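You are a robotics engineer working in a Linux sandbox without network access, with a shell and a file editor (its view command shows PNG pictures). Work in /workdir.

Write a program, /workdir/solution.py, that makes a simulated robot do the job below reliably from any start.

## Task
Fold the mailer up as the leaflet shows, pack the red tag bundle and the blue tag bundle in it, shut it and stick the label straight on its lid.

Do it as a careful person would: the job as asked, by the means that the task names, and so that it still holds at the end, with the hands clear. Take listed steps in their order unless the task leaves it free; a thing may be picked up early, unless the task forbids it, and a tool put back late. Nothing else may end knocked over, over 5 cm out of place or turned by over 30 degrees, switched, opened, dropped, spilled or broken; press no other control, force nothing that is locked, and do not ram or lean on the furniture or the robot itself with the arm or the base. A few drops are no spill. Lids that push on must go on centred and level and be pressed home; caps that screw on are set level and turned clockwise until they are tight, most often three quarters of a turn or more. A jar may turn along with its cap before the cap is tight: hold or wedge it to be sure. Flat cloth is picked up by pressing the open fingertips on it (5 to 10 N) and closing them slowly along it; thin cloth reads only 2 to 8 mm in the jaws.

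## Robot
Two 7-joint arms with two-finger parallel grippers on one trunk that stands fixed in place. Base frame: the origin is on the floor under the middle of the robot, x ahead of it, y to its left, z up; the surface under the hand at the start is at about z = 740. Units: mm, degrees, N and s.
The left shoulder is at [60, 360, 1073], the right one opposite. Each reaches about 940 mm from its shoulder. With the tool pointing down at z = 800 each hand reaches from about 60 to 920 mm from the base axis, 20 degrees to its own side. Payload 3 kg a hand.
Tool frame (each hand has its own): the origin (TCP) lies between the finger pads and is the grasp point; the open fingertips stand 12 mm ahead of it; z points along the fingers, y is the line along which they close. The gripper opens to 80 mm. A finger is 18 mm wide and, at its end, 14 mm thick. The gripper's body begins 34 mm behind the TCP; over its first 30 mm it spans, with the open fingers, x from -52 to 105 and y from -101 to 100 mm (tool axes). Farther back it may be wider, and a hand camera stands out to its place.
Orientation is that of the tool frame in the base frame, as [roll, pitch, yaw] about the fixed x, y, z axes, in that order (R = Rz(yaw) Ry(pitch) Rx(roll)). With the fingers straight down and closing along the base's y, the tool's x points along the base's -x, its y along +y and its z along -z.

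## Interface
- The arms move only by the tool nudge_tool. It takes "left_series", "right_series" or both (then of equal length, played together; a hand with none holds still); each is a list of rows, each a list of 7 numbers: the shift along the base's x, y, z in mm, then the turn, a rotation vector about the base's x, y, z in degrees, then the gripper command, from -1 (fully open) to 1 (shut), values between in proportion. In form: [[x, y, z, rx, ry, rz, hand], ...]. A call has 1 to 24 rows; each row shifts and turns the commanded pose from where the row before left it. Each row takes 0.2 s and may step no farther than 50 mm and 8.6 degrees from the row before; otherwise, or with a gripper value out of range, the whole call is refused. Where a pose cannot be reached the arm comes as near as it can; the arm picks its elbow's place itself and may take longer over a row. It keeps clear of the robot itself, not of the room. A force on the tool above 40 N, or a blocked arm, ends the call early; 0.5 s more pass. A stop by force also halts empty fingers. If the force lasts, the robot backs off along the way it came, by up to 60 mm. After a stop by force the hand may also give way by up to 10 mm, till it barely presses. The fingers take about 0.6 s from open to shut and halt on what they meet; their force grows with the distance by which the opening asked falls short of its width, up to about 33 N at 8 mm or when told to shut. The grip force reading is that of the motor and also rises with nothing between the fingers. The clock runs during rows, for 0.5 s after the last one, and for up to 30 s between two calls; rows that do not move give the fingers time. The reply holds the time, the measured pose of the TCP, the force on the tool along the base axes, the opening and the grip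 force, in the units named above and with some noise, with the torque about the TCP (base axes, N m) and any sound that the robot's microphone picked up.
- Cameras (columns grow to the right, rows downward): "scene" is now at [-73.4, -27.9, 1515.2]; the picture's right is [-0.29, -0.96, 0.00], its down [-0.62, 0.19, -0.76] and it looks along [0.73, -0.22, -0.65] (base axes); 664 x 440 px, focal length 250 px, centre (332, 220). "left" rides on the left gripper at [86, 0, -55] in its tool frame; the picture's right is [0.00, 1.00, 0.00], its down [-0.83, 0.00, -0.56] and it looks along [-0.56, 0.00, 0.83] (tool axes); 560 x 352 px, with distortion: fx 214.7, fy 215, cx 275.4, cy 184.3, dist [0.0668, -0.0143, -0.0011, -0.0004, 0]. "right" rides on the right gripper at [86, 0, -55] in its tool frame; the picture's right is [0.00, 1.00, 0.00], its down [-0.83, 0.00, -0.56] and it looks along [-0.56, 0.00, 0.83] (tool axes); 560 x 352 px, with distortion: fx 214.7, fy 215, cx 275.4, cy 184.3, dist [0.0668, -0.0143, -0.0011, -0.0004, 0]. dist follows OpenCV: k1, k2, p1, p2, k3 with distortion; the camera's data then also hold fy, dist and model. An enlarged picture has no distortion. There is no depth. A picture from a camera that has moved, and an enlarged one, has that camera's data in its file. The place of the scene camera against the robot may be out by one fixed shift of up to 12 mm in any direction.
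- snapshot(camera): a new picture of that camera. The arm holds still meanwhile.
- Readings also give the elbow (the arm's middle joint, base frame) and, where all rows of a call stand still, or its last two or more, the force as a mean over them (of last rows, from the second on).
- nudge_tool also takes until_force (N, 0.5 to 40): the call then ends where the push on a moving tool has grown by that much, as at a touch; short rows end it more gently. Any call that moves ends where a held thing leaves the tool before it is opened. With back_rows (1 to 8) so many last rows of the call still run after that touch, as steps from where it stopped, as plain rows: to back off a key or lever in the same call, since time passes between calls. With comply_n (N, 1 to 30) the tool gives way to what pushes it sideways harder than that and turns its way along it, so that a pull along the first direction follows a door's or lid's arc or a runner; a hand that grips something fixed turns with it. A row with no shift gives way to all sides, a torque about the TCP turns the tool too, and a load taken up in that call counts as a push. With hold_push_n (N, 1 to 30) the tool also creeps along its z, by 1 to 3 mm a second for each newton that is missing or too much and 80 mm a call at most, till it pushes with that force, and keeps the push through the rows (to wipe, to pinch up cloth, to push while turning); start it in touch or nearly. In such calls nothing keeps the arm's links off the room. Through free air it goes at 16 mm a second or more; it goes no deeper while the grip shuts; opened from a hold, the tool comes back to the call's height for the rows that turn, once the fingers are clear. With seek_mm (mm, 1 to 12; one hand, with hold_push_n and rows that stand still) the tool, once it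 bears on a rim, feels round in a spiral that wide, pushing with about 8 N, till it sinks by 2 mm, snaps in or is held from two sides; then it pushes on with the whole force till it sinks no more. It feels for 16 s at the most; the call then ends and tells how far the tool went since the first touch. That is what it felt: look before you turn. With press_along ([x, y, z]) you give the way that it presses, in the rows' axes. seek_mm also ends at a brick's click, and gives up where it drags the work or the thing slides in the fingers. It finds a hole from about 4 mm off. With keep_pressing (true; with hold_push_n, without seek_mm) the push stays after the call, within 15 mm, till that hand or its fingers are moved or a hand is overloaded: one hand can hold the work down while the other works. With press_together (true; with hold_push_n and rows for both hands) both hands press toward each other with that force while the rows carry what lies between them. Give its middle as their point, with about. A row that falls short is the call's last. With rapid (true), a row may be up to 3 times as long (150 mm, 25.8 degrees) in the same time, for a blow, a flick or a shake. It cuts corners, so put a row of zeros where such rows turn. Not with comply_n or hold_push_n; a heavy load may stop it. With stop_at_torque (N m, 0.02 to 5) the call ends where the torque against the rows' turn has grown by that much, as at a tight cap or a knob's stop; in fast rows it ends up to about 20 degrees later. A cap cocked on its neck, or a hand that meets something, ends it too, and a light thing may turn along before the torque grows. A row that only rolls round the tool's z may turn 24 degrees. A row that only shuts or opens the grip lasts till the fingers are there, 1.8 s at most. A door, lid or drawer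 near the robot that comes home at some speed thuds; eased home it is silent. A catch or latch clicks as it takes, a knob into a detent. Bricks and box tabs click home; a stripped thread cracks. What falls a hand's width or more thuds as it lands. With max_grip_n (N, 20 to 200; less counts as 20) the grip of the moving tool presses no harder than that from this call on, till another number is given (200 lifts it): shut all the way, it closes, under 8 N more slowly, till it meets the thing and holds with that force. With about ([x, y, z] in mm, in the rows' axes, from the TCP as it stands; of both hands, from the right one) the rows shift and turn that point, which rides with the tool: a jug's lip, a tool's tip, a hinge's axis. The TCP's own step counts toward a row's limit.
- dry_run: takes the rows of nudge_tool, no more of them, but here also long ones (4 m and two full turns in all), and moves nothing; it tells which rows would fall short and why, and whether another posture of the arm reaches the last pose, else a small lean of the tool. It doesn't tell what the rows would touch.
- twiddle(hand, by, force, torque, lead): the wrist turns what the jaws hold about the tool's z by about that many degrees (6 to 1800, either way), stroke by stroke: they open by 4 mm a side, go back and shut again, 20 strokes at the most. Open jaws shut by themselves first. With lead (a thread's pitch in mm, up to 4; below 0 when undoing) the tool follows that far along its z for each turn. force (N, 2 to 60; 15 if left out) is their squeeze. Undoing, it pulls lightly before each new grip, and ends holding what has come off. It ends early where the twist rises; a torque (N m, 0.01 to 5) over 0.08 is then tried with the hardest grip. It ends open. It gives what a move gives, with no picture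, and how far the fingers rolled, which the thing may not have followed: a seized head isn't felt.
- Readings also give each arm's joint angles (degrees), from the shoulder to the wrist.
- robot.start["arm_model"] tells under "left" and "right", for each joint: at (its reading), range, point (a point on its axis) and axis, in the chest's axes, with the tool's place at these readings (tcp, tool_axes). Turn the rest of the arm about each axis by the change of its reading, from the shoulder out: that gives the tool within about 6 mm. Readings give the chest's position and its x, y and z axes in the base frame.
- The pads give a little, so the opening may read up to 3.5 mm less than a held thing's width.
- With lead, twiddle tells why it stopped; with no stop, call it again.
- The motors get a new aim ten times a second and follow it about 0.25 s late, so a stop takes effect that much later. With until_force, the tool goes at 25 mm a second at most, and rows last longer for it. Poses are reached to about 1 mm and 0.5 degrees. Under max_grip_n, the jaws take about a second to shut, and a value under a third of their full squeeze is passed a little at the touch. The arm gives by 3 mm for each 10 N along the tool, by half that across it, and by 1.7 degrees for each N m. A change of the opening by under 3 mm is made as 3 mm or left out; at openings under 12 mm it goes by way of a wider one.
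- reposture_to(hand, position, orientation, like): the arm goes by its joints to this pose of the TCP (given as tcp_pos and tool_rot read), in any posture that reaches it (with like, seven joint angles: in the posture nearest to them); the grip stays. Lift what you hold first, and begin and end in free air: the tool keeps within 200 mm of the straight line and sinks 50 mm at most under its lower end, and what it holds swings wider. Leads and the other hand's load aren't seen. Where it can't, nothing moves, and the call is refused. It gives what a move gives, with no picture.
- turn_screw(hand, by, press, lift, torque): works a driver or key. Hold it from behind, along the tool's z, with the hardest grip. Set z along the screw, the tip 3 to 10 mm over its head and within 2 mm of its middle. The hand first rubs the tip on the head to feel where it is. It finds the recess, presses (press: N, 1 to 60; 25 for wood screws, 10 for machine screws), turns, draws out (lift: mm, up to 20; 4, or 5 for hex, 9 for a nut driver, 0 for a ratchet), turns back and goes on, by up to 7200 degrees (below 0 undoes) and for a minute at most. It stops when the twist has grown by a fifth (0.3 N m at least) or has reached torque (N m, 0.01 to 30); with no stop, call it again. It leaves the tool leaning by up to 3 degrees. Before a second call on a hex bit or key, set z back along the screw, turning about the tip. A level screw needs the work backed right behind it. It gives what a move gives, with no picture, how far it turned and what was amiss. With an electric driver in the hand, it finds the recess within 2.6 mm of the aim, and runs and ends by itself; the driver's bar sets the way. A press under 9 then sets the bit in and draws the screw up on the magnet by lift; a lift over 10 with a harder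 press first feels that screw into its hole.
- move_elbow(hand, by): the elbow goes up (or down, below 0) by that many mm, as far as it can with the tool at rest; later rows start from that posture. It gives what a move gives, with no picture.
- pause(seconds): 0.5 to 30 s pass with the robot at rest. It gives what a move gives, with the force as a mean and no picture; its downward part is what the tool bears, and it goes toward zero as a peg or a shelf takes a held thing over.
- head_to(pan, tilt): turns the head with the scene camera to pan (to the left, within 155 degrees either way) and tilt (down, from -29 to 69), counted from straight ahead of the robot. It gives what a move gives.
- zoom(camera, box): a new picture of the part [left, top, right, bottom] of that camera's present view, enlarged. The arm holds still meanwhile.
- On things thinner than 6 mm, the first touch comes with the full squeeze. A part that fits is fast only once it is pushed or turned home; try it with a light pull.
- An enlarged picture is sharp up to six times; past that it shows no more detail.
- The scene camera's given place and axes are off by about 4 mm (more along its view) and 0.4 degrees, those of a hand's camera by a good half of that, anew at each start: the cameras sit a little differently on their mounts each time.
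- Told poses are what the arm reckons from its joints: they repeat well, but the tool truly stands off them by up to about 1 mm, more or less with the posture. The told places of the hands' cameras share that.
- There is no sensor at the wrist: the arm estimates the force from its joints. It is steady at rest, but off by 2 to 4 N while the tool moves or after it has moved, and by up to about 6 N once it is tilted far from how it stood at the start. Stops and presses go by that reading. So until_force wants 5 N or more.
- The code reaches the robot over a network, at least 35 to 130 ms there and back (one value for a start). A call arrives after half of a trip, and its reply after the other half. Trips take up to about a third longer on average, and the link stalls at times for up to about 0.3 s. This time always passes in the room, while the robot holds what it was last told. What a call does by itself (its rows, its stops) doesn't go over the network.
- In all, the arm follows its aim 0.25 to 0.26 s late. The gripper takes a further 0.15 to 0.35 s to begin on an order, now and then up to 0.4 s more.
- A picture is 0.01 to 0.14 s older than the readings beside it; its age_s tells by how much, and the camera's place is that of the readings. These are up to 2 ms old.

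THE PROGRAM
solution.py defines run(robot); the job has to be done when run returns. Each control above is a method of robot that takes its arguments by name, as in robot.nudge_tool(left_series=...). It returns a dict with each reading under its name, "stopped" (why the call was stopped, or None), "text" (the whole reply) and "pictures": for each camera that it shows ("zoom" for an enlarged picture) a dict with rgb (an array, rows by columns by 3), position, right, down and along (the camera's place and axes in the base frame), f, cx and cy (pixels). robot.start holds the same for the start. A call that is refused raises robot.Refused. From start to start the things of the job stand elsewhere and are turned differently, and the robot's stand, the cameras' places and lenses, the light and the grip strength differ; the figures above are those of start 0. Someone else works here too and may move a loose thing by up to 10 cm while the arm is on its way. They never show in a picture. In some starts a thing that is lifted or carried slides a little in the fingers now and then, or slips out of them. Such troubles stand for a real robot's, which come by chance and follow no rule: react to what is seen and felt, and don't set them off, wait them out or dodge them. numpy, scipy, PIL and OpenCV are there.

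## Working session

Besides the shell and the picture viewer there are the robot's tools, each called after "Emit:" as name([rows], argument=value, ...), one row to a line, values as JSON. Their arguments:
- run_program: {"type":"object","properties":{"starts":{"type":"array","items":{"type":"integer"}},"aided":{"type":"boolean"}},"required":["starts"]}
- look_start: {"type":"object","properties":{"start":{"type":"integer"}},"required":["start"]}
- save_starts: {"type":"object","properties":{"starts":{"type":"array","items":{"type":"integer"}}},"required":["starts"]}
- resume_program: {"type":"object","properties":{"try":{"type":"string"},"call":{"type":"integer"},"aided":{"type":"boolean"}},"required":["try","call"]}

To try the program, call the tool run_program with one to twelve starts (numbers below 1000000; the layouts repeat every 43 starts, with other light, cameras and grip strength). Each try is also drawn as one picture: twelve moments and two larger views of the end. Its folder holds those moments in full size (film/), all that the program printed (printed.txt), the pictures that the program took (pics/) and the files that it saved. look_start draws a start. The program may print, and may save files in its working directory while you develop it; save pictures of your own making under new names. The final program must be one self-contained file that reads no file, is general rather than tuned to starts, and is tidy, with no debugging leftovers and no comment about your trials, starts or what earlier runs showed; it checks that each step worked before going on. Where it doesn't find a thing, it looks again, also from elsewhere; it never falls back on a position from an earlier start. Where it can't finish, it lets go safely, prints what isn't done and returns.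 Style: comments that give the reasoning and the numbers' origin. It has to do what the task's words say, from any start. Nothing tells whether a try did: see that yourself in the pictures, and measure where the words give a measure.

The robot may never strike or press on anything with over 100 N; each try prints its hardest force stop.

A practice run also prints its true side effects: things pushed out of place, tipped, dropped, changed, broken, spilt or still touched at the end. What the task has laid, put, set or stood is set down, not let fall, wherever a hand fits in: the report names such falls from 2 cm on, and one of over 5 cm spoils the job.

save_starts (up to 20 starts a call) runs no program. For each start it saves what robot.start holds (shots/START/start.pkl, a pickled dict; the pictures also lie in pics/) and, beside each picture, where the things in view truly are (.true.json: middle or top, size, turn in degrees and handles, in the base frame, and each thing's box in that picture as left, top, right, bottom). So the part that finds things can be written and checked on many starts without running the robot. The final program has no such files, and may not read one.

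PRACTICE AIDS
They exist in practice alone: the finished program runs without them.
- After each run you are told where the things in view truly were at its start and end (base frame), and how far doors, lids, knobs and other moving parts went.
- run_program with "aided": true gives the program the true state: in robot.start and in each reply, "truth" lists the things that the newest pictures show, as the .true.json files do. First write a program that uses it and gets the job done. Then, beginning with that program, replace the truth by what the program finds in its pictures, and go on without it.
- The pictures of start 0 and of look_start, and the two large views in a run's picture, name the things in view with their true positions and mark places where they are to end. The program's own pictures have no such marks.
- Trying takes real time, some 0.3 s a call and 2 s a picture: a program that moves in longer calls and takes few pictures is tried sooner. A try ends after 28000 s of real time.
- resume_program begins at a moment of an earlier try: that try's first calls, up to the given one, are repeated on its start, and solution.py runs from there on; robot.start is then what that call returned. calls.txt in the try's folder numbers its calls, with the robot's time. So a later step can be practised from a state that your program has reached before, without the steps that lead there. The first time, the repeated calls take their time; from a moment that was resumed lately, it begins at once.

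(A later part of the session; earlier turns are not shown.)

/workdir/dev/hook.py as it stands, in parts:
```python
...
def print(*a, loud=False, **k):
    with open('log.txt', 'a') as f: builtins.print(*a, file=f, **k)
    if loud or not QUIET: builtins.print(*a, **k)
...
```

```bash
cd /workdir; cat src/f_finish.py; cat dev/hook.py; cat dev/b.sh; cat dev/ed.py
```

```text
def lid_lines(lid, tuck):
    """(y, z) of the tuck flap's crease and the directions of lid and flap, with the lid `lid` degrees open."""
    along_lid, along_flap = np.array([-cos(lid), sin(lid)]), np.array([-cos(lid - tuck), sin(lid - tuck)])
    return np.array([DEPTH, RIM]) + LID * along_lid, along_lid, along_flap


def flap_pinch(box, lid, tuck, opening=0, distance=40):
    crease, _, along_flap = lid_lines(lid, tuck)
    y, z = crease + distance * along_flap
    return Section(box(20, 0), box.way(0, -1), box.way(1, 0)).pose(-y, z, 90 - lid + tuck, opening, pitch=10)


def span(box, lid, tuck, on_lid=40, opening=None, roll=None):
    """The rear fingertip on the lid, `on_lid` from the flap's crease, and the front one 25 mm down the flap."""
    crease, along_lid, along_flap = lid_lines(lid, tuck)
    rear = crease - on_lid * along_lid + HALF_CARD * along_lid[::-1] * (1, -1)
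    gap = rear - (crease + 25 * along_flap + HALF_CARD * along_flap[::-1] * (1, -1))
    opening = np.hypot(*gap) if opening is None else opening
    roll = np.degrees(np.arctan2(gap[1], gap[0])) if roll is None else roll
    return Section(box(0, 0), box.way(0, -1), box.way(1, 0)).pose(
        -rear[0], rear[1], roll, opening, -opening / 2, TIP + 9 * sin(12), pitch=12)


LABEL_PITCH = -20   # the wrist leans to the left, away from the wall and from the last joint's end
LABEL_X = 20.5      # the leaflet shows the label this far right of the lid's middle
LID_TOP = RIM + HALF_CARD


def label_end(frame, z, fold, roll, opening=0):
    """The lower pad under the free end of a label that lies at height z and is bent up by `fold`.

    The label bends 28 mm from that end, which rests 11 mm up the pad.
    """
    section = Section(frame(0, -14.2, z - HALF_CARD), frame.way(0, 1), frame.way(1, 0))
    return section.arc(28.3, fold, -roll, opening, -opening / 2, TIP - 11, pitch=LABEL_PITCH)


def label_slope(frame, z, slope, roll):
    """The same pinch on a label that touches only with its far edge and rises from there by `slope`."""
    section = Section(frame(0, 42.5, z - HALF_CARD), frame.way(0, 1), frame.way(1, 0))
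    return section.arc(85, slope, -roll, 0, 0, TIP - 11, pitch=LABEL_PITCH)


class Job(Folding):
    """Shutting and labelling, and the order of it all."""

    def anchor(self, y=0, opening=76):
        """Hold the box down with the left fingertips on the outer edge of its left wall, clear of the lid."""
        # With less lean the two wrists meet; with more, the box creeps out from under the fingertips.
        axes = downward(self.box.way(-1, 0), self.box.way(-1, 0), 38)
        at = lambda z: Pose(self.box(-WIDTH, y, z), axes, opening).backed(TIP)
        self.arms.swing_to('left', at(130).shifted(self.box.way(-40, 0)), AT_ANCHOR)
        self.arms.settle('left', at(68))
        self.arms.go('left', [at(52)] * 2, step=3)      # presses with about 15 N

    def weigh_anchor(self):
        self.arms.go('left', [self.arms.aim['left'].raised(z) for z in (22, 112)])

    def crease_tuck(self):
        """Fold the tuck flap forward. The lid leans back meanwhile, which spares the wrist that much roll."""
        arms = self.arms
        self.anchor()
        box = self.box
        arms.swing_to('right', flap_pinch(box, 90, 0, distance=110), AT_TUCK)
        arms.go('right', [flap_pinch(box, 90, 0, 60, 90), flap_pinch(box, 90, 0, 60)])
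        arms.grip('right', 0)
        self.pinches('right', 'tuck flap')
        arms.go('right', [flap_pinch(box, 90 + 50 * fold / 107, fold) for fold in steps(0, 107, 7)])
        arms.wait(2)
        arms.go('right', [flap_pinch(box, np.interp(fold, (62, 107), (90, 140)), fold) for fold in steps(107, 62, 7)]
                + [flap_pinch(box, 90, 62, 30)] * 3 + [flap_pinch(box, 96, 62, 50, 85)])
        self.folds.update(lid=-12, tuck=59)
        self.weigh_anchor()
        self.rest('right')
        self.rest('left')

    def shut(self):
        """Draw the lid forward, bend the tuck flap in between two fingertips, feed it behind the front wall."""
        arms = self.arms
        self.inspect_side('right', lid=10, tuck=10)
        box, bent = self.box, 120
        pull = lambda lid: span(box, lid, 60, 9, 80, -15)
        arms.go('right', self.over_flap('right', 290))
        self.anchor()
        arms.swing_to('right', pull(114).raised(70), (18, 32, 0, 92, 16, 60, -65))
        arms.go('right', [pull(lid) for lid in (114, *steps(114, 43, 5))])
        arms.go('right', [span(box, 42, 45, opening=80), span(box, 42, 45)])
        arms.go('right', [span(box, np.interp(tuck, (45, bent), (42, 35)), tuck) for tuck in steps(45, bent, 6)])
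        arms.go('right', [span(box, lid, bent) for lid in steps(35, 21, 2)])
        # The flap's tip is 13 mm in. The front finger swings off it while the rear one takes the lid on down.
        press = lambda lid: span(box, lid, bent, opening=np.interp(lid, (4, 12), (20, 54)),
                                 roll=np.interp(lid, (2, 15, 21), (0, -18, 12)))
        arms.go('right', [press(21)] * 2 + [press(lid) for lid in (*steps(21, 15, 1.5), *steps(15, -4, 2))])
        arms.go('right', [press(0).raised(15), press(0).raised(100)])
        self.folds.update(lid=90, tuck=90)
        self.weigh_anchor()
        self.rest('left')
        self.inspect_side('right', lid=20)

    def take_label(self):
        """Lift the label's free end on the lower pad till it lies flat there, pinch it and peel the label off."""
        arms, roll = self.arms, 40
        self.find_label()
        lift = lambda fold, opening: label_end(self.label, FEEDER_HEIGHT, fold, roll, opening)
        outside = lift(-15, 52).shifted(self.label.way(0, -25))
        self.rest('right')
        arms.swing_to('right', outside.raised(55), arms.roomy_posture('right', outside.raised(35)))
        arms.settle('right', outside)
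        arms.go('right', [lift(fold, 52) for fold in (-15, *steps(-15, 90 - roll, 8))], step=8)
        arms.go('right', [lift(90 - roll, opening) for opening in (44, 36, 28, 20, 12, 4, 0, 0, 0, 0)])
        arms.go('right', [label_slope(self.label, FEEDER_HEIGHT, slope, roll) for slope in (22, 35, 50)], step=5)
        arms.go('right', arms.aim['right'].shifted(self.label.way(0, -15, 25)), step=10)

    def find_label(self):
        self.rest('right')
        self.arms.go('right', [Pose(self.label(0, -20, 200), downward(-Y), 80)] * 2)
        self.label = see_label(self.arms.look('right'))

    def stick_label(self):
        """Touch the lid with the label's far edge, roll the label down on it and get the pad off the glue."""
        arms, box = self.arms, self.box
        goal = Frame(*box(LABEL_X, 0)[:2], box.yaw)
        # At a roll of 58 degrees the low side of the hand just clears the table.
        arms.swing_to('right', label_slope(goal, LID_TOP + 60, 37, 58).shifted(box.way(50, 0)), AT_LABEL)
        arms.settle('right', label_slope(goal, LID_TOP + 15, 37, 58))
        arms.go('right', [label_slope(goal, LID_TOP, slope, 58) for slope in steps(40, 20, 3)]
                + [label_end(goal, LID_TOP + z, 90 - roll, roll) for roll, z in ((52, 9), (46, 5), (40, 2), (40, 0))], step=3)
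        # The glue holds on the pad about as well as on the lid. So the hand stands up until the free fingertip
        # holds the label down, and only then does the other finger draw away.
        arms.go('right', [label_end(goal, LID_TOP, 50, 40, opening) for opening in (0, 6, 12, 18, 24, 30, 30)]
                + [label_end(goal, LID_TOP, 50 - 22 * t, 40 - 45.5 * t, 30 + 10 * t) for t in steps(0, 1, .1)])
        holding = arms.aim['right']
        away = holding.axes[:, 1] * np.sign(holding.axes[:, 1] @ box.way(0, -1))
        arms.go('right', [holding.shifted(away * (opening - 40) / 2).opened(opening) for opening in (*steps(40, 70, 3), 70, 70)])
        arms.go('right', arms.aim['right'].raised(25), step=10)

    def smooth_label(self):
        """Press the label on at six places, with about 10 N each."""
        arms, box = self.arms, self.box
        press = lambda x, z, opening: Pose(box(LABEL_X + x, 0, LID_TOP + z + TIP), downward(box.way(1, 0)), opening)
        for x, opening in ((-15, 50), (15, 50), (15, 0), (-15, 0)):
            arms.settle('right', press(x, 12, opening))
            arms.go('right', [press(x, -5, opening)] * 3 + [press(x, 12, opening)], step=3)
        arms.go('right', [self.over_flap('right', 150).shifted(box.way(-120, 0))] * 2)

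    def wings(self):
        self.arms.go('left', wall_grip(self.box, 'left', 24, 90))
        self.inspect_side('left')
        self.wing('left')
        self.leave_tuck('right')
        self.take_tuck('left')
        self.inspect_side('right')
        self.wing('right')
        self.leave_tuck('left')
        self.inspect_side('left', right_wing=15, left_wing=15, lid=10)

    def plan(self):
        side = lambda hand: [(f'the {hand} ears', self.ears, hand), (f'the {hand} wall', self.raise_side, hand),
                             (f'the {hand} wall', self.roll_side, hand)]
        return [('finding the things', self.survey), ('making room', self.park_bundles),
                ('the front wall', self.get_hold),
                ('the front wall', self.front_wall), ('the front wall', self.take_lid),
                ('the front wall', self.crease_front), ('the back wall', self.back_wall),
                *side('right'), ('the left ears', self.change_sides), *side('left'),
                ("the lid's wings", self.wings), ('the tuck flap', self.crease_tuck),
                ('packing the blue bundle', self.pack, 'blue', 30), ('packing the red bundle', self.pack, 'red', -30),
                ('shutting the lid', self.shut), ('the label', self.take_label), ('the label', self.stick_label),
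                ('the label', self.smooth_label)]

    def run(self):
        for _, step, *arguments in self.plan():
            step(*arguments)


def run(robot):
    Job(robot).run()


# ---- development hook
from PIL import Image
import pickle, sys
np.set_printoptions(precision=1, suppress=True, linewidth=160)
VERBOSE = 1
import builtins
QUIET = True
def print(*a, loud=False, **k):
    with open('log.txt', 'a') as f: builtins.print(*a, file=f, **k)
    if loud or not QUIET: builtins.print(*a, **k)
def _short(n): return ''.join(w[0] for w in n.split()[1:]).upper()
def _abbr(n): return ''.join(w[0] for w in n.split()).upper()
class Spy:
    def __init__(s, r): s.r = r; s.T = {}; s.fresh = {}; s.start = r.start; s.Refused = r.Refused; s.n = 0; s.pic = None; s.npic = 0
    def __getattr__(s, name):
        def f(**k):
            r = getattr(s.r, name)(**k); s.n += 1
            if name in ('snapshot', 'zoom'):
                s.fresh = {x['name']: x for x in r.get('truth', [])}; s.T.update(s.fresh); s.npic += 1
            odd = [l[:120] for l in r['text'].split('\n') if any(w in l for w in ('stopped in', 'heard', 'out of reach', 'short'))]
            if odd and VERBOSE: print('   !%d' % s.n, odd, loud='click, click' not in odd[0])
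            return r
        return f
def _err(f, t): return '%.1f,%.1f,%.1f' % (*(f.axes.T @ (np.array([*t['centre'][:2], TABLE]) - f.origin))[:2], wrap(t['yaw'] - f.yaw, 180))
def _folds(spy): return ' '.join('%s=%.0f' % (_short(n), x['now']) for n, x in sorted(spy.fresh.items()) if abs(x.get('now', 0)) > 2.5 and n.startswith('mailer'))
def instrument(job, spy):
    def wrapm(n):
        f = getattr(job, n)
        def w(*a, **k):
            r = f(*a, **k); t = spy.T.get('mailer'); tag = '%d %s%s' % (spy.n, n, ' ' + a[0][0] if a and isinstance(a[0], str) else '')
            if n == 'survey':
                print(tag, 'edge %.0f leaf %.0f' % (job.edge, job.leaflet), *[k[0] + ':' + _err(fr, spy.T[k]) for k, fr in (('mailer', job.box), ('label', job.label), ('red tag bundle', job.bundles['red']), ('blue tag bundle', job.bundles['blue'])) if k in spy.T])
            elif n == 'measure':
                print(' ', tag, 'err', t and _err(job.box, t), 'n%d b%.2f' % (r.support, r.bare), ' '.join('%s~%.0f' % (_abbr(k), job.folds[k.replace('_', ' ')]) for k in [x.replace('_', ' ') for x in k]), '|', _folds(spy))
            elif n == 'in_hand':
                t = spy.fresh.get(a[0] + ' tag bundle'); print(' ', tag, 'fit-pred', a[1].to_own(r.frame.origin)[:2], '%.1f' % wrap(r.frame.yaw - a[1].yaw), {k: round(v, 1) for k, v in r.folds.items()}, r.support, 'true-pred', t and (_err(a[1], t), t['centre'][2] - TABLE, t.get('tilt')))
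            elif n == 'follow_blank': print(' ', tag, job.box, 'd%.0f' % r, t and _err(job.box, t))
            elif n == 'calibrate': print(tag, t and _err(job.box, t), *job.arms.mounts.values())
            elif n == 'take_bundle': t = spy.T.get(a[0] + ' tag bundle'); print(' ', tag, t and _err(job.bundles[a[0]], t), 'w%.1f' % job.arms.opening('left'))
            else: print(tag, *(['q', np.round(job.arms.reply['right_joint angles'])] if n in ('crease_tuck', 'take_label', 'shut') else []))
            pickle.dump({k: v for k, v in job.__dict__.items() if k in ('edge', 'leaflet', 'folds')} | dict(model=job.arms.model, box=(job.box.x, job.box.y, job.box.yaw), label=(job.label.x, job.label.y, job.label.yaw), bundles={c: (b.x, b.y, b.yaw) for c, b in job.bundles.items()}, mounts={k: v.tolist() for k, v in job.arms.mounts.items()}, aim={h: (p.place.tolist(), p.axes.tolist(), p.opening) for h, p in job.arms.aim.items()}), open('state_%03d_%s.pkl' % (spy.n, n), 'wb'))
            return r
        w.step = n; setattr(job, n, w)
    for n in 'survey take_bundle park_bundles follow_blank calibrate measure hook_front get_hold in_hand front_wall take_lid crease_front back_wall ears raise_side roll_side change_sides wing wings bring_to_edge crease_tuck pack shut take_label stick_label smooth_label'.split(): wrapm(n)
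def restore(job, st):
    job.edge, job.leaflet, job.folds = st['edge'], st['leaflet'], st['folds']
    job.arms.model = st.get('model') or job.arms.model
    job.box, job.label = Frame(*st['box']), Frame(*st['label']); job.bundles = {c: Frame(*b) for c, b in st['bundles'].items()}
    job.arms.mounts = {k: np.array(v) for k, v in st['mounts'].items()}
    job.arms.aim = {h: Pose(p, np.array(a), o) for h, (p, a, o) in st['aim'].items()}
def run(robot):
    spy = Spy(robot); job = Job(spy); instrument(job, spy)
    try: MAIN(job)
    except Trouble as e:
        import traceback
        print('TROUBLE', spy.n, e, [(f.name, f.lineno) for f in traceback.extract_tb(e.__traceback__) if f.name not in ('w', 'run', 'MAIN', 'go', 'move')], loud=True)
        for h in HANDS: print(h, job.box and job.box.to_own(job.arms.pose(h).place), job.arms.force(h), job.arms.opening(h), np.round(job.arms.reply[h + '_joint angles']), loud=True)
        for c in ('scene', 'left', 'right'): Image.fromarray(spy.snapshot(camera=c)['pictures'][c]['rgb']).save('p_end_%s.png' % c); print(_folds(spy))
def MAIN(job):
    for _, f, *a in job.plan(): f(*a)
    summary(job)
def summary(job):
    spy = job.arms.robot; Image.fromarray(job.arms.look('right').data['rgb']).save('p_final.png'); T = spy.T; lid = T['mailer lid']; b = Frame(*lid['centre'][:2], job.box.yaw)
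    print('END lid', lid['now'], 'label', _err(b, T['label']), T['label']['foot_top_z'], loud=True)
def peek(job, name=None, cams=('right',), r=200, hs='lr'):
    a = job.arms; spy = a.robot; o = []
    for h in HANDS:
        if h[0] in hs: o.append('%s %s e%s F%s w%.1f' % (h[0], job.box.to_own(a.pose(h).place), (a.pose(h).place - a.aim[h].place) @ job.box.axes, a.force(h) @ job.box.axes, a.opening(h)))
    F = {}
    for c in cams:
        if c == 'scene':
            if job.whole_view is None: job.whole_view = a.look('scene')
            v = a.zoom(job.whole_view, job.box(0, 0, 60), r)
        else: v = a.look(c)
        F.update(spy.fresh)
        if name: Image.fromarray(v.data['rgb']).save('p_%s_%s.png' % (name, c[0]))
    spy.fresh = F; t = F.get('mailer')
    print('  >', name, *o, '\n      ', _folds(spy), t and '@%s t%.0f' % (_err(job.box, t), t['tilt']))
def trace(job, cams=('right',), hs='r', only=None):
    f = job.arms.move; n = [0]
    def w(*a, **k):
        try: f(*a, **k)
        finally:
            n[0] += 1
            if only is None or n[0] in only: peek(job, 't%02d' % n[0], cams, hs=hs)
    job.arms.move = w
def go_on(job, first, last=None):
    plan = job.plan(); names = [(' '.join([getattr(f, 'step', f.__name__), *[x for x in a if isinstance(x, str)]])) for _, f, *a in plan]
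    for _, f, *a in plan[names.index(first):last and names.index(last) + 1]: f(*a)
def trace_all(job, cams=('left', 'right'), hs='lr'):
    n = [0]
    for name in ('move', 'swing_to'):
        def w(*a, f=getattr(job.arms, name), name=name, **k):
            try: f(*a, **k)
            finally:
                n[0] += 1; peek(job, 't%02d%s' % (n[0], name[0]), cams, hs=hs)
        setattr(job.arms, name, w)
def wallpeek(job, hand, tag):
    a = job.arms; spy = a.robot; a.look(hand); T = spy.fresh; g = lambda n: T['mailer %s %s' % (hand, n)]['now']
    try: o, t, i = g('outer wall'), g('wall top'), g('inner wall'); x = 88.3 + 57 * cos(o) + 6.7 * cos(o + t) + 57 * cos(o + t + i); s = 'O%.1f T%.1f I%.1f tab%.1f' % (o, t, i, x) + ''.join(' %s%.1f' % (n[7], T[n]['now']) for n in ('mailer back wall', 'mailer front wall', 'mailer lid') if n in T)
    except KeyError: s = '?'
    p = job.box.to_own(a.pose(hand).place); print(' ', tag, 'z%.1f e%.1f' % (p[2], (a.pose(hand).place - a.aim[hand].place)[2]), 'F', a.force(hand) @ job.box.axes, 'w%.1f' % a.opening(hand), s)
def upto_home(job, hand):
    class Stop(Exception): pass
    f = job.arms.move; n = [0]
    def w(*a, **k):
        f(*a, **k); n[0] += 1
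        if n[0] == 5: raise Stop
    job.arms.move = w
    try: job.roll_side(hand)
    except Stop: job.arms.move = f
    s = SIDE[hand]; section = Section(job.box(WIDTH * s, -8), job.box.way(-s, 0), job.box.way(0, -1))
    return lambda z, roll, opening: section.pose(-HALF_CARD, z, roll, opening, -4.75, -34)
def lab(job, tag, save=True):
    a=job.arms; v=a.look('right'); t=a.robot.fresh.get('label'); p=a.pose('right')
    print('  L',tag,job.box.to_own(p.place),'F',a.force('right')@job.box.axes,'w%.1f'%a.opening('right'),*(t and (job.box.to_own(np.array(t['centre'])),round(t['yaw']-job.box.yaw,1),t.get('tilt'),t['foot_top_z']) or ()))
    if save: Image.fromarray(v.data['rgb']).save('p_%s.png'%tag)
def trace_label(job, first=0):
    f = job.arms.move; n = [0]
    def w(*a, **k):
        f(*a, **k); n[0] += 1
        if n[0] >= first: lab(job, 't%02d' % n[0])
    job.arms.move = w
#!/bin/bash
# b.sh                      : src + hook
# b.sh RUN CALL "code"      : resume with the state saved at that call
cd /workdir; cat src/[a-y]_*.py dev/hook.py > solution.py
if [ -n "$1" ]; then python3 - "$@" <<'P'
import sys,glob,pickle
f=sorted(glob.glob(f'/workdir/runs/{sys.argv[1]}*/state_{int(sys.argv[2]):03d}_*.pkl'))[-1]; st=pickle.load(open(f,'rb'))
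import numpy as np
def plain(x):
    if isinstance(x,dict): return {k:plain(v) for k,v in x.items()}
    if isinstance(x,(list,tuple)): return [plain(v) for v in x]
    return 1e9 if x==np.inf else float(x)
open('/workdir/solution.py','a').write('QUIET=False\ndef MAIN(job):\n    restore(job,%r)\n    job.arms.robot.n=%s\n'%(plain(st),sys.argv[2])+''.join('    '+l+'\n' for l in sys.argv[3].split('\n')))
P
fi
python3 -m py_compile solution.py
def edit(f,*pairs):
    f='/workdir/'+f; s=open(f).read()
    for a,b in pairs:
        assert s.count(a)==1,(s.count(a),a); s=s.replace(a,b)
    open(f,'w').write(s)
def between(f,a,b,new):
    f='/workdir/'+f; s=open(f).read(); i=s.index(a); j=s.index(b,i) if b else len(s); open(f,'w').write(s[:i]+new+s[j:])
```

```bash
cd /workdir; ls runs | tail -8; cat runs/127_start6/log.txt; ls runs/127_start6
```

```text
126_start26
126_start27
126_start34
126_start6
127_start26
127_start27
127_start34
127_start6
9 survey edge 294 leaf 771 m:9.8,6.6,-0.1 l:-10.7,-5.9,0.0 r:9.5,-4.1,-0.1 b:9.1,3.5,0.1
  15 take_bundle r 1.0,0.3,-0.7 w37.5
  25 take_bundle b 2.2,2.0,0.6 w37.5
29 park_bundles
  32 follow_blank (516.9, -85.5) turned 114.1 d11 -0.2,3.3,-0.1
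  39 follow_blank (502.1, 63.3) turned 114.9 d9 -0.3,2.5,0.1
  42 follow_blank (501.2, 61.7) turned 114.8 d2 0.8,1.0,0.2
  49 follow_blank (505.1, 72.4) turned 153.0 d50 3.5,-0.0,1.0
  52 follow_blank (504.4, 73.3) turned 153.0 d1 2.5,0.4,1.0
  59 follow_blank (480.1, 90.4) turned -173.5 d67 3.2,1.0,0.5
  62 follow_blank (478.4, 85.3) turned -173.3 d6 1.0,-3.9,0.3
  69 follow_blank (446.2, 69.7) turned -134.8 d43 2.8,-0.4,0.8
  72 follow_blank (446.9, 69.8) turned -134.7 d1 3.3,-0.8,0.7
  79 follow_blank (437.5, 45.6) turned -94.0 d27 1.7,-2.4,-0.0
  82 follow_blank (436.9, 45.3) turned -93.7 d1 1.4,-1.8,-0.3
  89 follow_blank (370.2, 97.6) turned -91.7 d8 1.6,-2.2,-0.3
89 bring_to_edge
100 calibrate -0.9,-1.0,-0.1 [ 0.2  0.9 -5.2  0.   0.3  0.2] [-0.1 -1.3  1.6 -0.2 -0.1 -0.2] [0. 0. 0. 0. 0. 0.]
113 hook_front
113 get_hold
116 front_wall
  119 measure l err -1.1,1.6,0.1 n198 b0.00 B~21 | BW=23 FW=79
121 take_lid
131 crease_front
  138 measure r err -1.8,-2.1,0.4 n250 b0.00 RFE~-34 LFE~-34 | BW=71 L=7 RFE=-35 TF=4
145 back_wall
  147 measure r err -0.5,-2.4,0.6 n266 b0.00  | BW=88 L=3 RFE=-35
  162 measure r err -2.0,-2.7,0.7 n274 b0.00 RBE~74 RFE~84 | BW=87 L=5 RBE=74 RFE=81
162 ears r
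  171 measure r err -1.7,-2.4,0.7 n212 b0.00 RO~42 | BW=88 L=5 RBE=83 RFE=81 ROW=41
171 raise_side r
   !180 ['stopped in row 12 (right hand): the held thing left the tool; the commanded pose is now the measured one']
   !182 ['heard: click, click']
183 roll_side r
  189 measure r err -0.5,-2.9,-0.0 n224 b0.00  | BW=90 FW=88 L=3 RBE=90 RFE=89 RIW=91 ROW=90 RWT=88
191 change_sides
  193 measure l err -1.8,-1.1,-0.1 n206 b0.00  | LFE=-34 RBE=90 RWT=88
  208 measure l err -3.0,-0.7,-0.0 n232 b0.00 LBE~71 LFE~83 | LBE=76 LFE=88 L=4 RBE=90 RWT=88
208 ears l
  217 measure l err -1.1,-1.6,0.2 n188 b0.00 LO~45 | BW=89 LOW=44 L=4 RBE=90 RIW=91 RWT=88
217 raise_side l
   !224 ['stopped in row 5 (left hand): the held thing left the tool; the commanded pose is now the measured one']
   !226 ['stopped in row 9 (left hand): the force on the tool passed its limit at 40 N (the readings are from after the stop); the']
   !227 ['stopped in row 3 (left hand): the force on the tool passed its limit at 40 N (the readings are from after the stop); the']
   !229 ['stopped in row 12 (left hand): the held thing left the tool; the commanded pose is now the measured one']
   !235 ['heard: click, click']
236 roll_side l
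  239 measure l err -1.4,-0.8,0.4 n177 b0.00  | LBE=90 LFE=90 LIW=91 LOW=90 LWT=89 L=3 RBE=90 RWT=88
245 wing l
  250 measure r err -0.1,-1.9,0.5 n161 b0.00  | LBE=90 LLW=91 LWT=89 RBE=90 RFE=90 RIW=91 ROW=90 RWT=88
256 wing r
  259 measure l err -0.9,-1.4,0.6 n166 b0.00 RW~90 LW~91 L~2 | BW=90 FW=90 LBE=90 LFE=90 LIW=91 LLW=91 LOW=90 LWT=89 L=3 RLW=90
259 wings
271 crease_tuck q [ -3. -21.   2. 147.   1.  54.  -2.]
  277 take_bundle b -3.0,-0.1,0.2 w38.7
  279 measure l err 0.4,-1.9,0.4 n109 b0.00  | BW=91 FW=90 LFE=90 LIW=91 LOW=90 LWT=89 RBE=90 RFE=90 RIW=91 ROW=90 RWT=88
  280 in_hand b fit-pred [ 1.3 -8.6] 15.8 {'z': np.float64(97.0), 'tip': np.float64(-0.5)} 12 true-pred ('26.7,-30.5,15.4', 89.0, 0)
286 pack b
  292 take_bundle r 1.6,-0.7,-0.2 w38.7
  294 measure l err -0.4,-1.4,-0.4 n122 b0.00  | BW=91 FW=90 LBE=90 LFE=90 LIW=91 LLW=90 LOW=90 LWT=89 RFE=90 RIW=91 RWT=88
  295 in_hand r fit-pred [-1.8 -2.3] -1.1 {'z': np.float64(95.9), 'tip': np.float64(-0.5)} 37 true-pred ('1.5,-2.1,-1.4', 89.0, 0)
301 pack r
  303 measure r err -0.4,-2.5,-0.1 n142 b0.00 L~-14 T~59 | LFE=90 LIW=91 LLW=90 LOW=90 LWT=89 RBE=90 RFE=90 RIW=91 RLW=72 ROW=90 RWT=88
   !312 ['stopped in row 4 (right hand): the force on the tool passed its limit at 48 N (the readings are from after the stop); th']
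   !313 ['stopped in row 4 (right hand): the force on the tool passed its limit at 45 N (the readings are from after the stop); th']
   !314 ['stopped in row 5 (right hand): the force on the tool passed its limit at 44 N (the readings are from after the stop); th']
TROUBLE 314 the right hand stopped: stopped in row 5 (right hand): the force on the tool passed its limit at 44 N (the readings are from after the stop); the commanded pose is now the measured one [('shut', 1344)]
left [-96.6   0.   63.1] [1.3 0.4 2.9] 75.9 [   4.   55.   30.   87.   17.   51. -112.]
right [ -4.  -18.7 124.1] [-2.8 -0.9  7.9] 37.8 [ 45.  19. -16. 135.  12.  12. -37.]
BW=90 FW=90 LBE=90 LFE=90 LIW=91 LLW=90 LOW=90 LWT=89 L=23 RLW=71 TF=138
BW=90 FW=90 LBE=90 LFE=90 LIW=91 LLW=90 LOW=90 LWT=89 L=23 RLW=71 TF=138
BW=90 FW=90 LBE=90 LFE=90 LIW=91 LLW=90 LOW=90 LWT=89 L=23 RLW=71 TF=138
calls.txt
film
film.png
log.txt
p_end_left.png
p_end_right.png
p_end_scene.png
pics
printed.txt
solution.py
state_009_survey.pkl
state_015_take_bundle.pkl
state_025_take_bundle.pkl
state_029_park_bundles.pkl
state_032_follow_blank.pkl
state_039_follow_blank.pkl
state_042_follow_blank.pkl
state_049_follow_blank.pkl
state_052_follow_blank.pkl
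state_059_follow_blank.pkl
state_062_follow_blank.pkl
state_069_follow_blank.pkl
state_072_follow_blank.pkl
state_079_follow_blank.pkl
state_082_follow_blank.pkl
state_089_bring_to_edge.pkl
state_089_follow_blank.pkl
state_100_calibrate.pkl
state_113_get_hold.pkl
state_113_hook_front.pkl
state_116_front_wall.pkl
state_119_measure.pkl
state_121_take_lid.pkl
state_131_crease_front.pkl
state_138_measure.pkl
state_145_back_wall.pkl
state_147_measure.pkl
state_162_ears.pkl
state_162_measure.pkl
state_171_measure.pkl
state_171_raise_side.pkl
state_183_roll_side.pkl
state_189_measure.pkl
state_191_change_sides.pkl
state_193_measure.pkl
state_208_ears.pkl
state_208_measure.pkl
state_217_measure.pkl
state_217_raise_side.pkl
state_236_roll_side.pkl
state_239_measure.pkl
state_245_wing.pkl
state_250_measure.pkl
state_256_wing.pkl
state_259_measure.pkl
state_259_wings.pkl
state_271_crease_tuck.pkl
state_277_take_bundle.pkl
state_279_measure.pkl
state_280_in_hand.pkl
state_286_pack.pkl
state_292_take_bundle.pkl
state_294_measure.pkl
state_295_in_hand.pkl
state_301_pack.pkl
state_303_measure.pkl
```

```bash
cd /workdir; for s in 34 26 27; do echo == $s; grep -E "in_hand|!|RW~|wings|take_bundle" runs/127_start$s/log.txt | cut -c1-230; done
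```

```text
== 34
  15 take_bundle b 4.5,-1.6,0.2 w37.4
  25 take_bundle r -2.9,-1.0,-0.4 w37.4
   !139 ['heard: click, click']
   !182 ['heard: click, click']
  206 measure l err -0.3,1.3,-0.3 n160 b0.00 RW~90 LW~91 L~2 | BW=90 FW=90 LBE=90 LFE=90 LIW=90 LLW=89 LOW=90 LWT=90 L=3 RLW=88
206 wings
  224 take_bundle b 0.0,0.7,-0.1 w37.4
  227 in_hand b fit-pred [-0.3 -0.2] -0.8 {'z': np.float64(96.4), 'tip': np.float64(-0.3)} 18 true-pred ('0.4,0.9,-1.2', 88.0, 0)
  239 take_bundle r -1.1,0.7,0.0 w39.0
  242 in_hand r fit-pred [-1.5 -0.9] -1.0 {'z': np.float64(96.2), 'tip': np.float64(-0.5)} 38 true-pred ('-0.4,0.6,-1.5', 88.0, 0)
== 26
  15 take_bundle r 0.3,0.1,-0.7 w37.6
   !16 ['stopped in row 14 (left hand): the held thing left the tool; the commanded pose is now the measured one']
  28 take_bundle r -0.2,1.8,0.5 w37.6
  38 take_bundle b -3.4,-2.2,-0.3 w37.6
   !206 ['heard: click, click']
   !248 ['heard: click, click']
  273 measure l err -2.2,-0.8,0.1 n111 b0.00 RW~93 LW~88 L~0 | BW=90 FW=90 LBE=90 LFE=90 LIW=89 LLW=88 LOW=90 LWT=90 RLW=86
273 wings
  291 take_bundle b 2.7,1.0,0.2 w37.4
  295 in_hand b fit-pred [-3.7 -6.5] -2.8 {'z': np.float64(90.7), 'tip': np.float64(-2.8)} 30 true-pred ('6.6,-7.1,-4.0', 83.0, 1)
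  307 take_bundle r 2.1,1.0,0.1 w37.6
  311 in_hand r fit-pred [-1.4 -0.4] -1.0 {'z': np.float64(95.9), 'tip': np.float64(0.5)} 45 true-pred ('1.6,-0.4,-1.2', 88.0, 0)
   !327 ['stopped in row 13 (right hand): the held thing left the tool; the commanded pose is now the measured one']
== 27
  15 take_bundle b 1.0,-1.0,-0.4 w37.4
  25 take_bundle r 1.4,-2.6,0.2 w37.4
   !35 ['stopped in row 15 (right hand): the force on the tool passed its limit at 40 N (the readings are from after the stop); t']
   !178 ['stopped in row 5 (right hand): the held thing left the tool; the commanded pose is now the measured one']
   !181 ['heard: click, click']
   !222 ['stopped in row 5 (left hand): the held thing left the tool; the commanded pose is now the measured one']
   !224 ['heard: click, click', 'stopped in row 10 (left hand): the held thing left the tool; the commanded pose is now the measured one']
  250 measure l err 0.4,1.2,-0.0 n127 b0.00 RW~90 LW~83 L~2 | BW=90 FW=90 LBE=90 LFE=90 LIW=89 LLW=90 LOW=90 LWT=90 RLW=88
250 wings
  281 take_bundle b -0.7,1.4,0.4 w37.4
  285 in_hand b fit-pred [-0.3 -1.5] -0.6 {'z': np.float64(96.1), 'tip': np.float64(0.3)} 29 true-pred ('2.1,-0.2,-0.3', 89.0, 0)
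  297 take_bundle r -0.6,1.5,0.1 w38.9
  300 in_hand r fit-pred [-1.8 -0.2] -0.5 {'z': np.float64(95.0), 'tip': np.float64(-0.1)} 34 true-pred ('-0.3,0.9,-0.7', 88.0, 0)
   !316 ['stopped in row 13 (right hand): the held thing left the tool; the commanded pose is now the measured one']
```

```bash
cd /workdir; python3 - <<'P'
import pickle,glob
for f in sorted(glob.glob('runs/127_start6/state_*'))[-14:]:
    s=pickle.load(open(f,'rb')); print(f[-28:], [round(x,1) for x in s['box']], round(s['folds'].get('right wing',0)))
P
tail -60 runs/127_start6/calls.txt | cut -c1-150; ls runs/127_start6/pics | tail -20
```

```text
start6/state_250_measure.pkl [560.8, -56.7, -108.5] 0
27_start6/state_256_wing.pkl [560.8, -56.7, -108.5] 90
start6/state_259_measure.pkl [562.0, -57.3, -108.6] 90
7_start6/state_259_wings.pkl [562.0, -57.3, -108.6] 90
t6/state_271_crease_tuck.pkl [562.0, -57.3, -108.6] 90
t6/state_277_take_bundle.pkl [562.0, -57.3, -108.6] 90
start6/state_279_measure.pkl [569.8, -115.7, -124.4] 90
start6/state_280_in_hand.pkl [569.8, -115.7, -124.4] 90
27_start6/state_286_pack.pkl [569.8, -115.7, -124.4] 90
t6/state_292_take_bundle.pkl [569.8, -115.7, -124.4] 90
start6/state_294_measure.pkl [569.9, -117.1, -123.6] 90
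start6/state_295_in_hand.pkl [569.9, -117.1, -123.6] 90
27_start6/state_301_pack.pkl [569.9, -117.1, -123.6] 90
start6/state_303_measure.pkl [570.8, -117.7, -123.9] 90
258 531.0 s nudge_tool
259 531.0 s snapshot
260 533.0 s reposture_to
261 534.1 s nudge_tool
262 536.1 s nudge_tool
263 539.4 s reposture_to
264 540.5 s nudge_tool
265 542.6 s nudge_tool
266 546.4 s nudge_tool
267 549.0 s pause
268 552.6 s nudge_tool
269 554.0 s nudge_tool
270 558.0 s reposture_to
271 560.9 s reposture_to
272 563.2 s nudge_tool
273 563.2 s snapshot
274 564.5 s nudge_tool
275 564.5 s snapshot
276 566.3 s nudge_tool
277 569.1 s nudge_tool
278 573.6 s nudge_tool
279 573.7 s snapshot
280 574.0 s snapshot
281 576.2 s nudge_tool
282 577.6 s nudge_tool
283 579.1 s nudge_tool
284 580.3 s nudge_tool
285 580.3 s snapshot
286 582.3 s nudge_tool
287 584.9 s nudge_tool
288 584.9 s snapshot
289 586.1 s nudge_tool
290 586.2 s snapshot
291 588.0 s nudge_tool
292 590.7 s nudge_tool
293 595.9 s nudge_tool
294 595.9 s snapshot
295 596.3 s snapshot
296 598.3 s nudge_tool
297 599.6 s nudge_tool
298 601.4 s nudge_tool
299 602.5 s nudge_tool
300 602.5 s snapshot
301 604.3 s nudge_tool
302 606.7 s nudge_tool
303 606.7 s snapshot
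304 608.4 s nudge_tool
305 611.8 s reposture_to
306 612.9 s nudge_tool
307 614.9 s nudge_tool
308 616.6 s reposture_to
309 620.6 s nudge_tool
310 622.2 s nudge_tool
311 625.5 s nudge_tool
312 626.8 s nudge_tool
313 628.1 s nudge_tool
314 629.6 s nudge_tool
315 629.6 s snapshot
316 629.9 s snapshot
317 630.1 s snapshot
330_left.json
330_left.png
333_left.json
333_left.png
335_left.json
335_left.png
340_left.json
340_left.png
341_left.json
341_left.png
346_left.json
346_left.png
349_right.json
349_right.png
362_scene.json
362_scene.png
363_left.json
363_left.png
364_right.json
364_right.png
```

View /workdir/runs/127_start6/film.png

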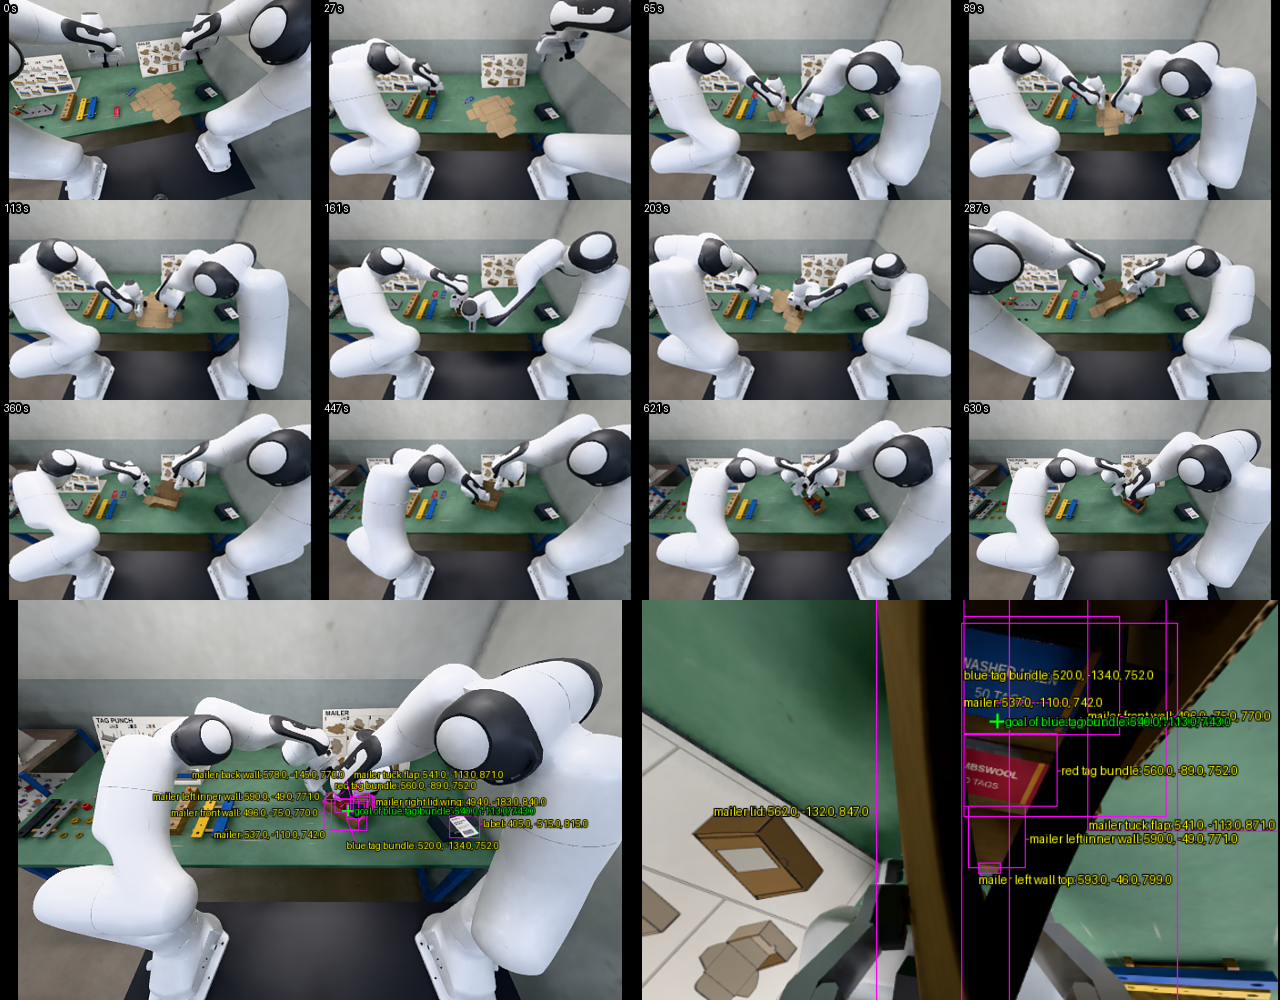

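```bash
cd /workdir; dev/b.sh 127_start6 259 "trace_all(job, cams=('scene',))
job.crease_tuck()
job.pack('blue',30)"; ls runs/127_start6/state_259*
```

```text
runs/127_start6/state_259_measure.pkl
runs/127_start6/state_259_wings.pkl
```

Emit:
resume_program(try="runs/127_start6", call=259, aided=true)

```text
start 6: the program ran to its end; ended at 595 s after 49 calls; force stops 0; side effects: none; picture: runs/128_start6/film.png
truly, at the start (base frame, mm): mailer middle [514.0, -87.0, 741.0], turned 114.0 degrees; red tag bundle middle [412.0, 217.0, 748.0], turned 177.0 degrees; mailer inside top [510.0, -89.0, 743.0], turned 114.0 degrees; blue tag bundle middle [592.0, 102.0, 748.0], turned 129.0 degrees; label middle [405.0, -515.0, 815.0], turned -73.0 degrees; label feeder middle [444.0, -503.0, 777.0], turned -73.0 degrees; mailer left inner wall middle [588.0, -251.0, 741.0], turned to 0.0 degrees (shut 90.0, open 0.0); mailer left wall top middle [575.0, -223.0, 741.0], turned to 0.0 degrees (shut 90.0, open 0.0); mailer left back ear middle [485.0, -219.0, 741.0], turned to 0.0 degrees (shut 90.0, open 0.0); mailer left outer wall middle [562.0, -194.0, 741.0], turned to -0.0 degrees (shut 90.0, open 0.0); mailer right front ear middle [544.0, 45.0, 741.0], turned to -0.0 degrees (shut 90.0, open 0.0); mailer left lid wing middle [405.0, -243.0, 741.0], turned to 0.0 degrees (shut 90.0, open 0.0); mailer right inner wall middle [440.0, 77.0, 741.0], turned to 0.0 degrees (shut 90.0, open 0.0); mailer right wall top middle [453.0, 49.0, 741.0], turned to 0.0 degrees (shut 90.0, open 0.0); mailer right outer wall middle [466.0, 20.0, 741.0], turned to -0.0 degrees (shut 90.0, open 0.0); mailer left front ear middle [633.0, -153.0, 741.0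], turned to -0.0 degrees (shut 90.0, open 0.0)
truly, at the end (base frame, mm): mailer middle [562.0, -59.0, 741.0], turned -107.0 degrees; red tag bundle middle [657.0, 421.0, 748.0], turned 179.0 degrees; mailer inside top [566.0, -60.0, 743.0], turned -107.0 degrees; blue tag bundle middle [559.0, -89.0, 751.0], turned 163.0 degrees; label middle [405.0, -515.0, 815.0], turned -73.0 degrees; mailer left wall top middle [586.0, 23.0, 799.0], turned to 88.3 degrees (shut 90.0, open 0.0); mailer left outer wall middle [587.0, 26.0, 770.0], turned to 89.5 degrees (shut 90.0, open 0.0); mailer left inner wall middle [585.0, 19.0, 771.0], turned to 91.0 degrees (shut 90.0, open 0.0); mailer left lid wing middle [629.0, 1.0, 855.0], turned to 90.9 degrees (shut 90.0, open 0.0); mailer left back ear middle [615.0, 14.0, 768.0], turned to 89.5 degrees (shut 90.0, open 0.0); mailer front wall middle [510.0, -43.0, 770.0], turned to 89.7 degrees (shut 90.0, open 0.0); mailer lid middle [627.0, -78.0, 849.0], turned to -16.3 degrees (shut 90.0, open 0.0); mailer tuck flap middle [624.0, -77.0, 918.0], turned to 57.3 degrees (shut 90.0, open 0.0); mailer back wall middle [613.0, -74.0, 770.0], turned to 90.7 degrees (shut 90.0, open 0.0); mailer right front ear middle [508.0, -132.0, 769.0], turned to 89.5 degrees (shut 90.0, open 0.0); mailer right wall top middle [538.0, -140.0, 799.0], turned to 88.0 degrees (shut 90.0, open 0.0)
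truly, parts that move: mailer left inner wall turns from 90 (shut) to 0 (open) degrees: 0 at the start, 0 to 108.6 on the way, 91 at the end; mailer left wall top turns from 90 (shut) to 0 (open) degrees: 0 at the start, 0 to 99.4 on the way, 88.3 at the end; mailer left back ear turns from 90 (shut) to 0 (open) degrees: 0 at the start, -1.2 to 131.4 on the way, 89.5 at the end; mailer left outer wall turns from 90 (shut) to 0 (open) degrees: -0 at the start, -0 to 90.4 on the way, 89.5 at the end; mailer right front ear turns from 90 (shut) to 0 (open) degrees: -0 at the start, -71.7 to 142.8 on the way, 89.5 at the end; mailer left lid wing turns from 90 (shut) to 0 (open) degrees: 0 at the start, -1.7 to 162.1 on the way, 90.9 at the end; mailer right inner wall turns from 90 (shut) to 0 (open) degrees: 0 at the start, 0 to 106.4 on the way, 91.3 at the end; mailer right wall top turns from 90 (shut) to 0 (open) degrees: 0 at the start, 0 to 95.5 on the way, 88 at the end
-0.2] F[-1.1 -0.6  1.5] w69.9 r [326.1  12.9 289.9] e[ 0.3 -0.4 -0.3] F[-1.6  0.6 -1.7] w50.1 
       LFE=90 LLW=91 LOW=90 LWT=88 RLW=88 RWT=88 @0.4,-2.0,1.6 t0
  > t13m l [-395.9  -65.3   58.1] e[ 0.1 -0.   0.7] F[-2.   1.  -0.2] w69.9 r [325.8  12.7 290. ] e[ 0.  -0.6 -0.2] F[-1.1  0.9 -0.5] w50.1 
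       LBE=90 LFE=90 LIW=91 LOW=90 LWT=88 RLW=88 @0.4,-2.0,1.6 t0
  > t14m l [-394.4  -69.4   17.3] e[ 0.8 -0.2 -0.1] F[-1.4  0.3  1. ] w69.9 r [325.7  12.7 290. ] e[-0.1 -0.7 -0.2] F[-1.3  1.  -0.7] w50.1 
       LBE=90 LFE=90 LIW=91 LOW=90 LWT=88 RLW=88 @0.4,-2.0,1.6 t0
  > t15m l [-394.9  -69.6   17.3] e[ 0.4 -0.4 -0.1] F[-1.5  0.7  1.1] w38.7 r [325.7  12.8 289.9] e[-0.1 -0.6 -0.3] F[-1.4  1.  -0.7] w50.1 
       LBE=90 LFE=90 LIW=91 LOW=90 LWT=88 RLW=88 @0.4,-2.0,1.6 t0
  293 take_bundle b -3.2,0.2,0.2 w38.7
  > t16m l [ 30.7 -87.6  97.5] e[ 0.7 -0.6  0.1] F[-1.5 -0.5 -0.4] w38.7 r [325.8  12.7 289.9] e[ 0.  -0.6 -0.3] F[-1.4  0.3 -0.1] w50.1 
       BW=91 FW=90 LFE=90 LIW=91 LOW=90 LWT=88 L=-16 RFE=90 RLW=88 ROW=90 RWT=88 @0.4,-2.0,1.6 t0
  296 measure l err -0.5,-1.2,0.5 n148 b0.00  | BW=91 FW=90 LFE=90 LIW=91 LWT=88 L=-16 RFE=90 RIW=91 RLW=88 ROW=90 RWT=88
  297 in_hand b fit-pred [ 1.4 -2. ] -1.3 {'z': np.float64(95.5), 'tip': np.float64(-0.3)} 38 true-pred ('-3.2,-1.3,-1.5', 88.0, 0)
  > t17m l [ 30.5 -27.1  39.4] e[ 0.5 -0.1  0. ] F[0.3 0.1 0.2] w38.7 r [325.1   6.9 290. ] e[-0.1 -0.8 -0.2] F[-1.1  0.2 -0.1] w50.1 
       BW=91 FW=90 LFE=90 LIW=91 LOW=90 LWT=88 RFE=90 RIW=91 RLW=88 ROW=90 RWT=88 @-0.2,1.0,0.5 t0
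  > t18m l [ 30.3 -27.2  25.8] e[ 0.3 -0.2 -0.1] F[-0.8 -0.   1.6] w38.7 r [325.1   7.  289.9] e[-0.1 -0.7 -0.3] F[-1.2  0.2 -0.3] w50.1 
       BW=91 FW=90 LFE=90 LIW=91 LOW=90 LWT=88 RFE=90 RIW=91 RLW=88 ROW=90 RWT=88 @0.8,1.3,0.5 t0
  > t19m l [ 30.4 -27.2  25.8] e[ 0.4 -0.2 -0.1] F[-0.4  0.6  0.7] w44.7 r [325.1   7.1 289.9] e[-0.1 -0.6 -0.3] F[-1.2  0.2 -0.2] w50.1 
       BW=91 FW=90 LFE=90 LIW=91 LOW=90 LWT=88 RFE=90 RIW=91 RLW=88 ROW=90 RWT=88 @0.8,1.3,0.5 t0
  > t20m l [ 30.8 -27.5  79.1] e[ 0.8 -0.5 -0.3] F[-1.2  0.4  1.2] w44.7 r [325.    7.  289.9] e[-0.2 -0.6 -0.3] F[-0.9 -0.2 -0.3] w50.1 
       BW=91 FW=90 LFE=90 LIW=91 LWT=88 L=-16 RFE=90 RIW=91 RLW=88 ROW=90 RWT=88 @0.8,1.3,0.5 t0
  > t21m l [-149.4 -107.5  127.5] e[ 0.6 -0.5  0.1] F[-1.4  0.2  0.3] w44.7 r [325.1   7.2 289.8] e[-0.1 -0.4 -0.4] F[-1.3 -0.2 -0.2] w50.1 
       BW=91 FW=90 LBE=90 LFE=90 LIW=91 LLW=91 LOW=90 LWT=88 L=-16 RFE=90 TF=57 @0.8,1.3,0.5 t0
308 pack b
```

```bash
cd /workdir; dev/b.sh 127_start6 271 "peek(job,'a',('scene',))"
```

```text
(no output)
```

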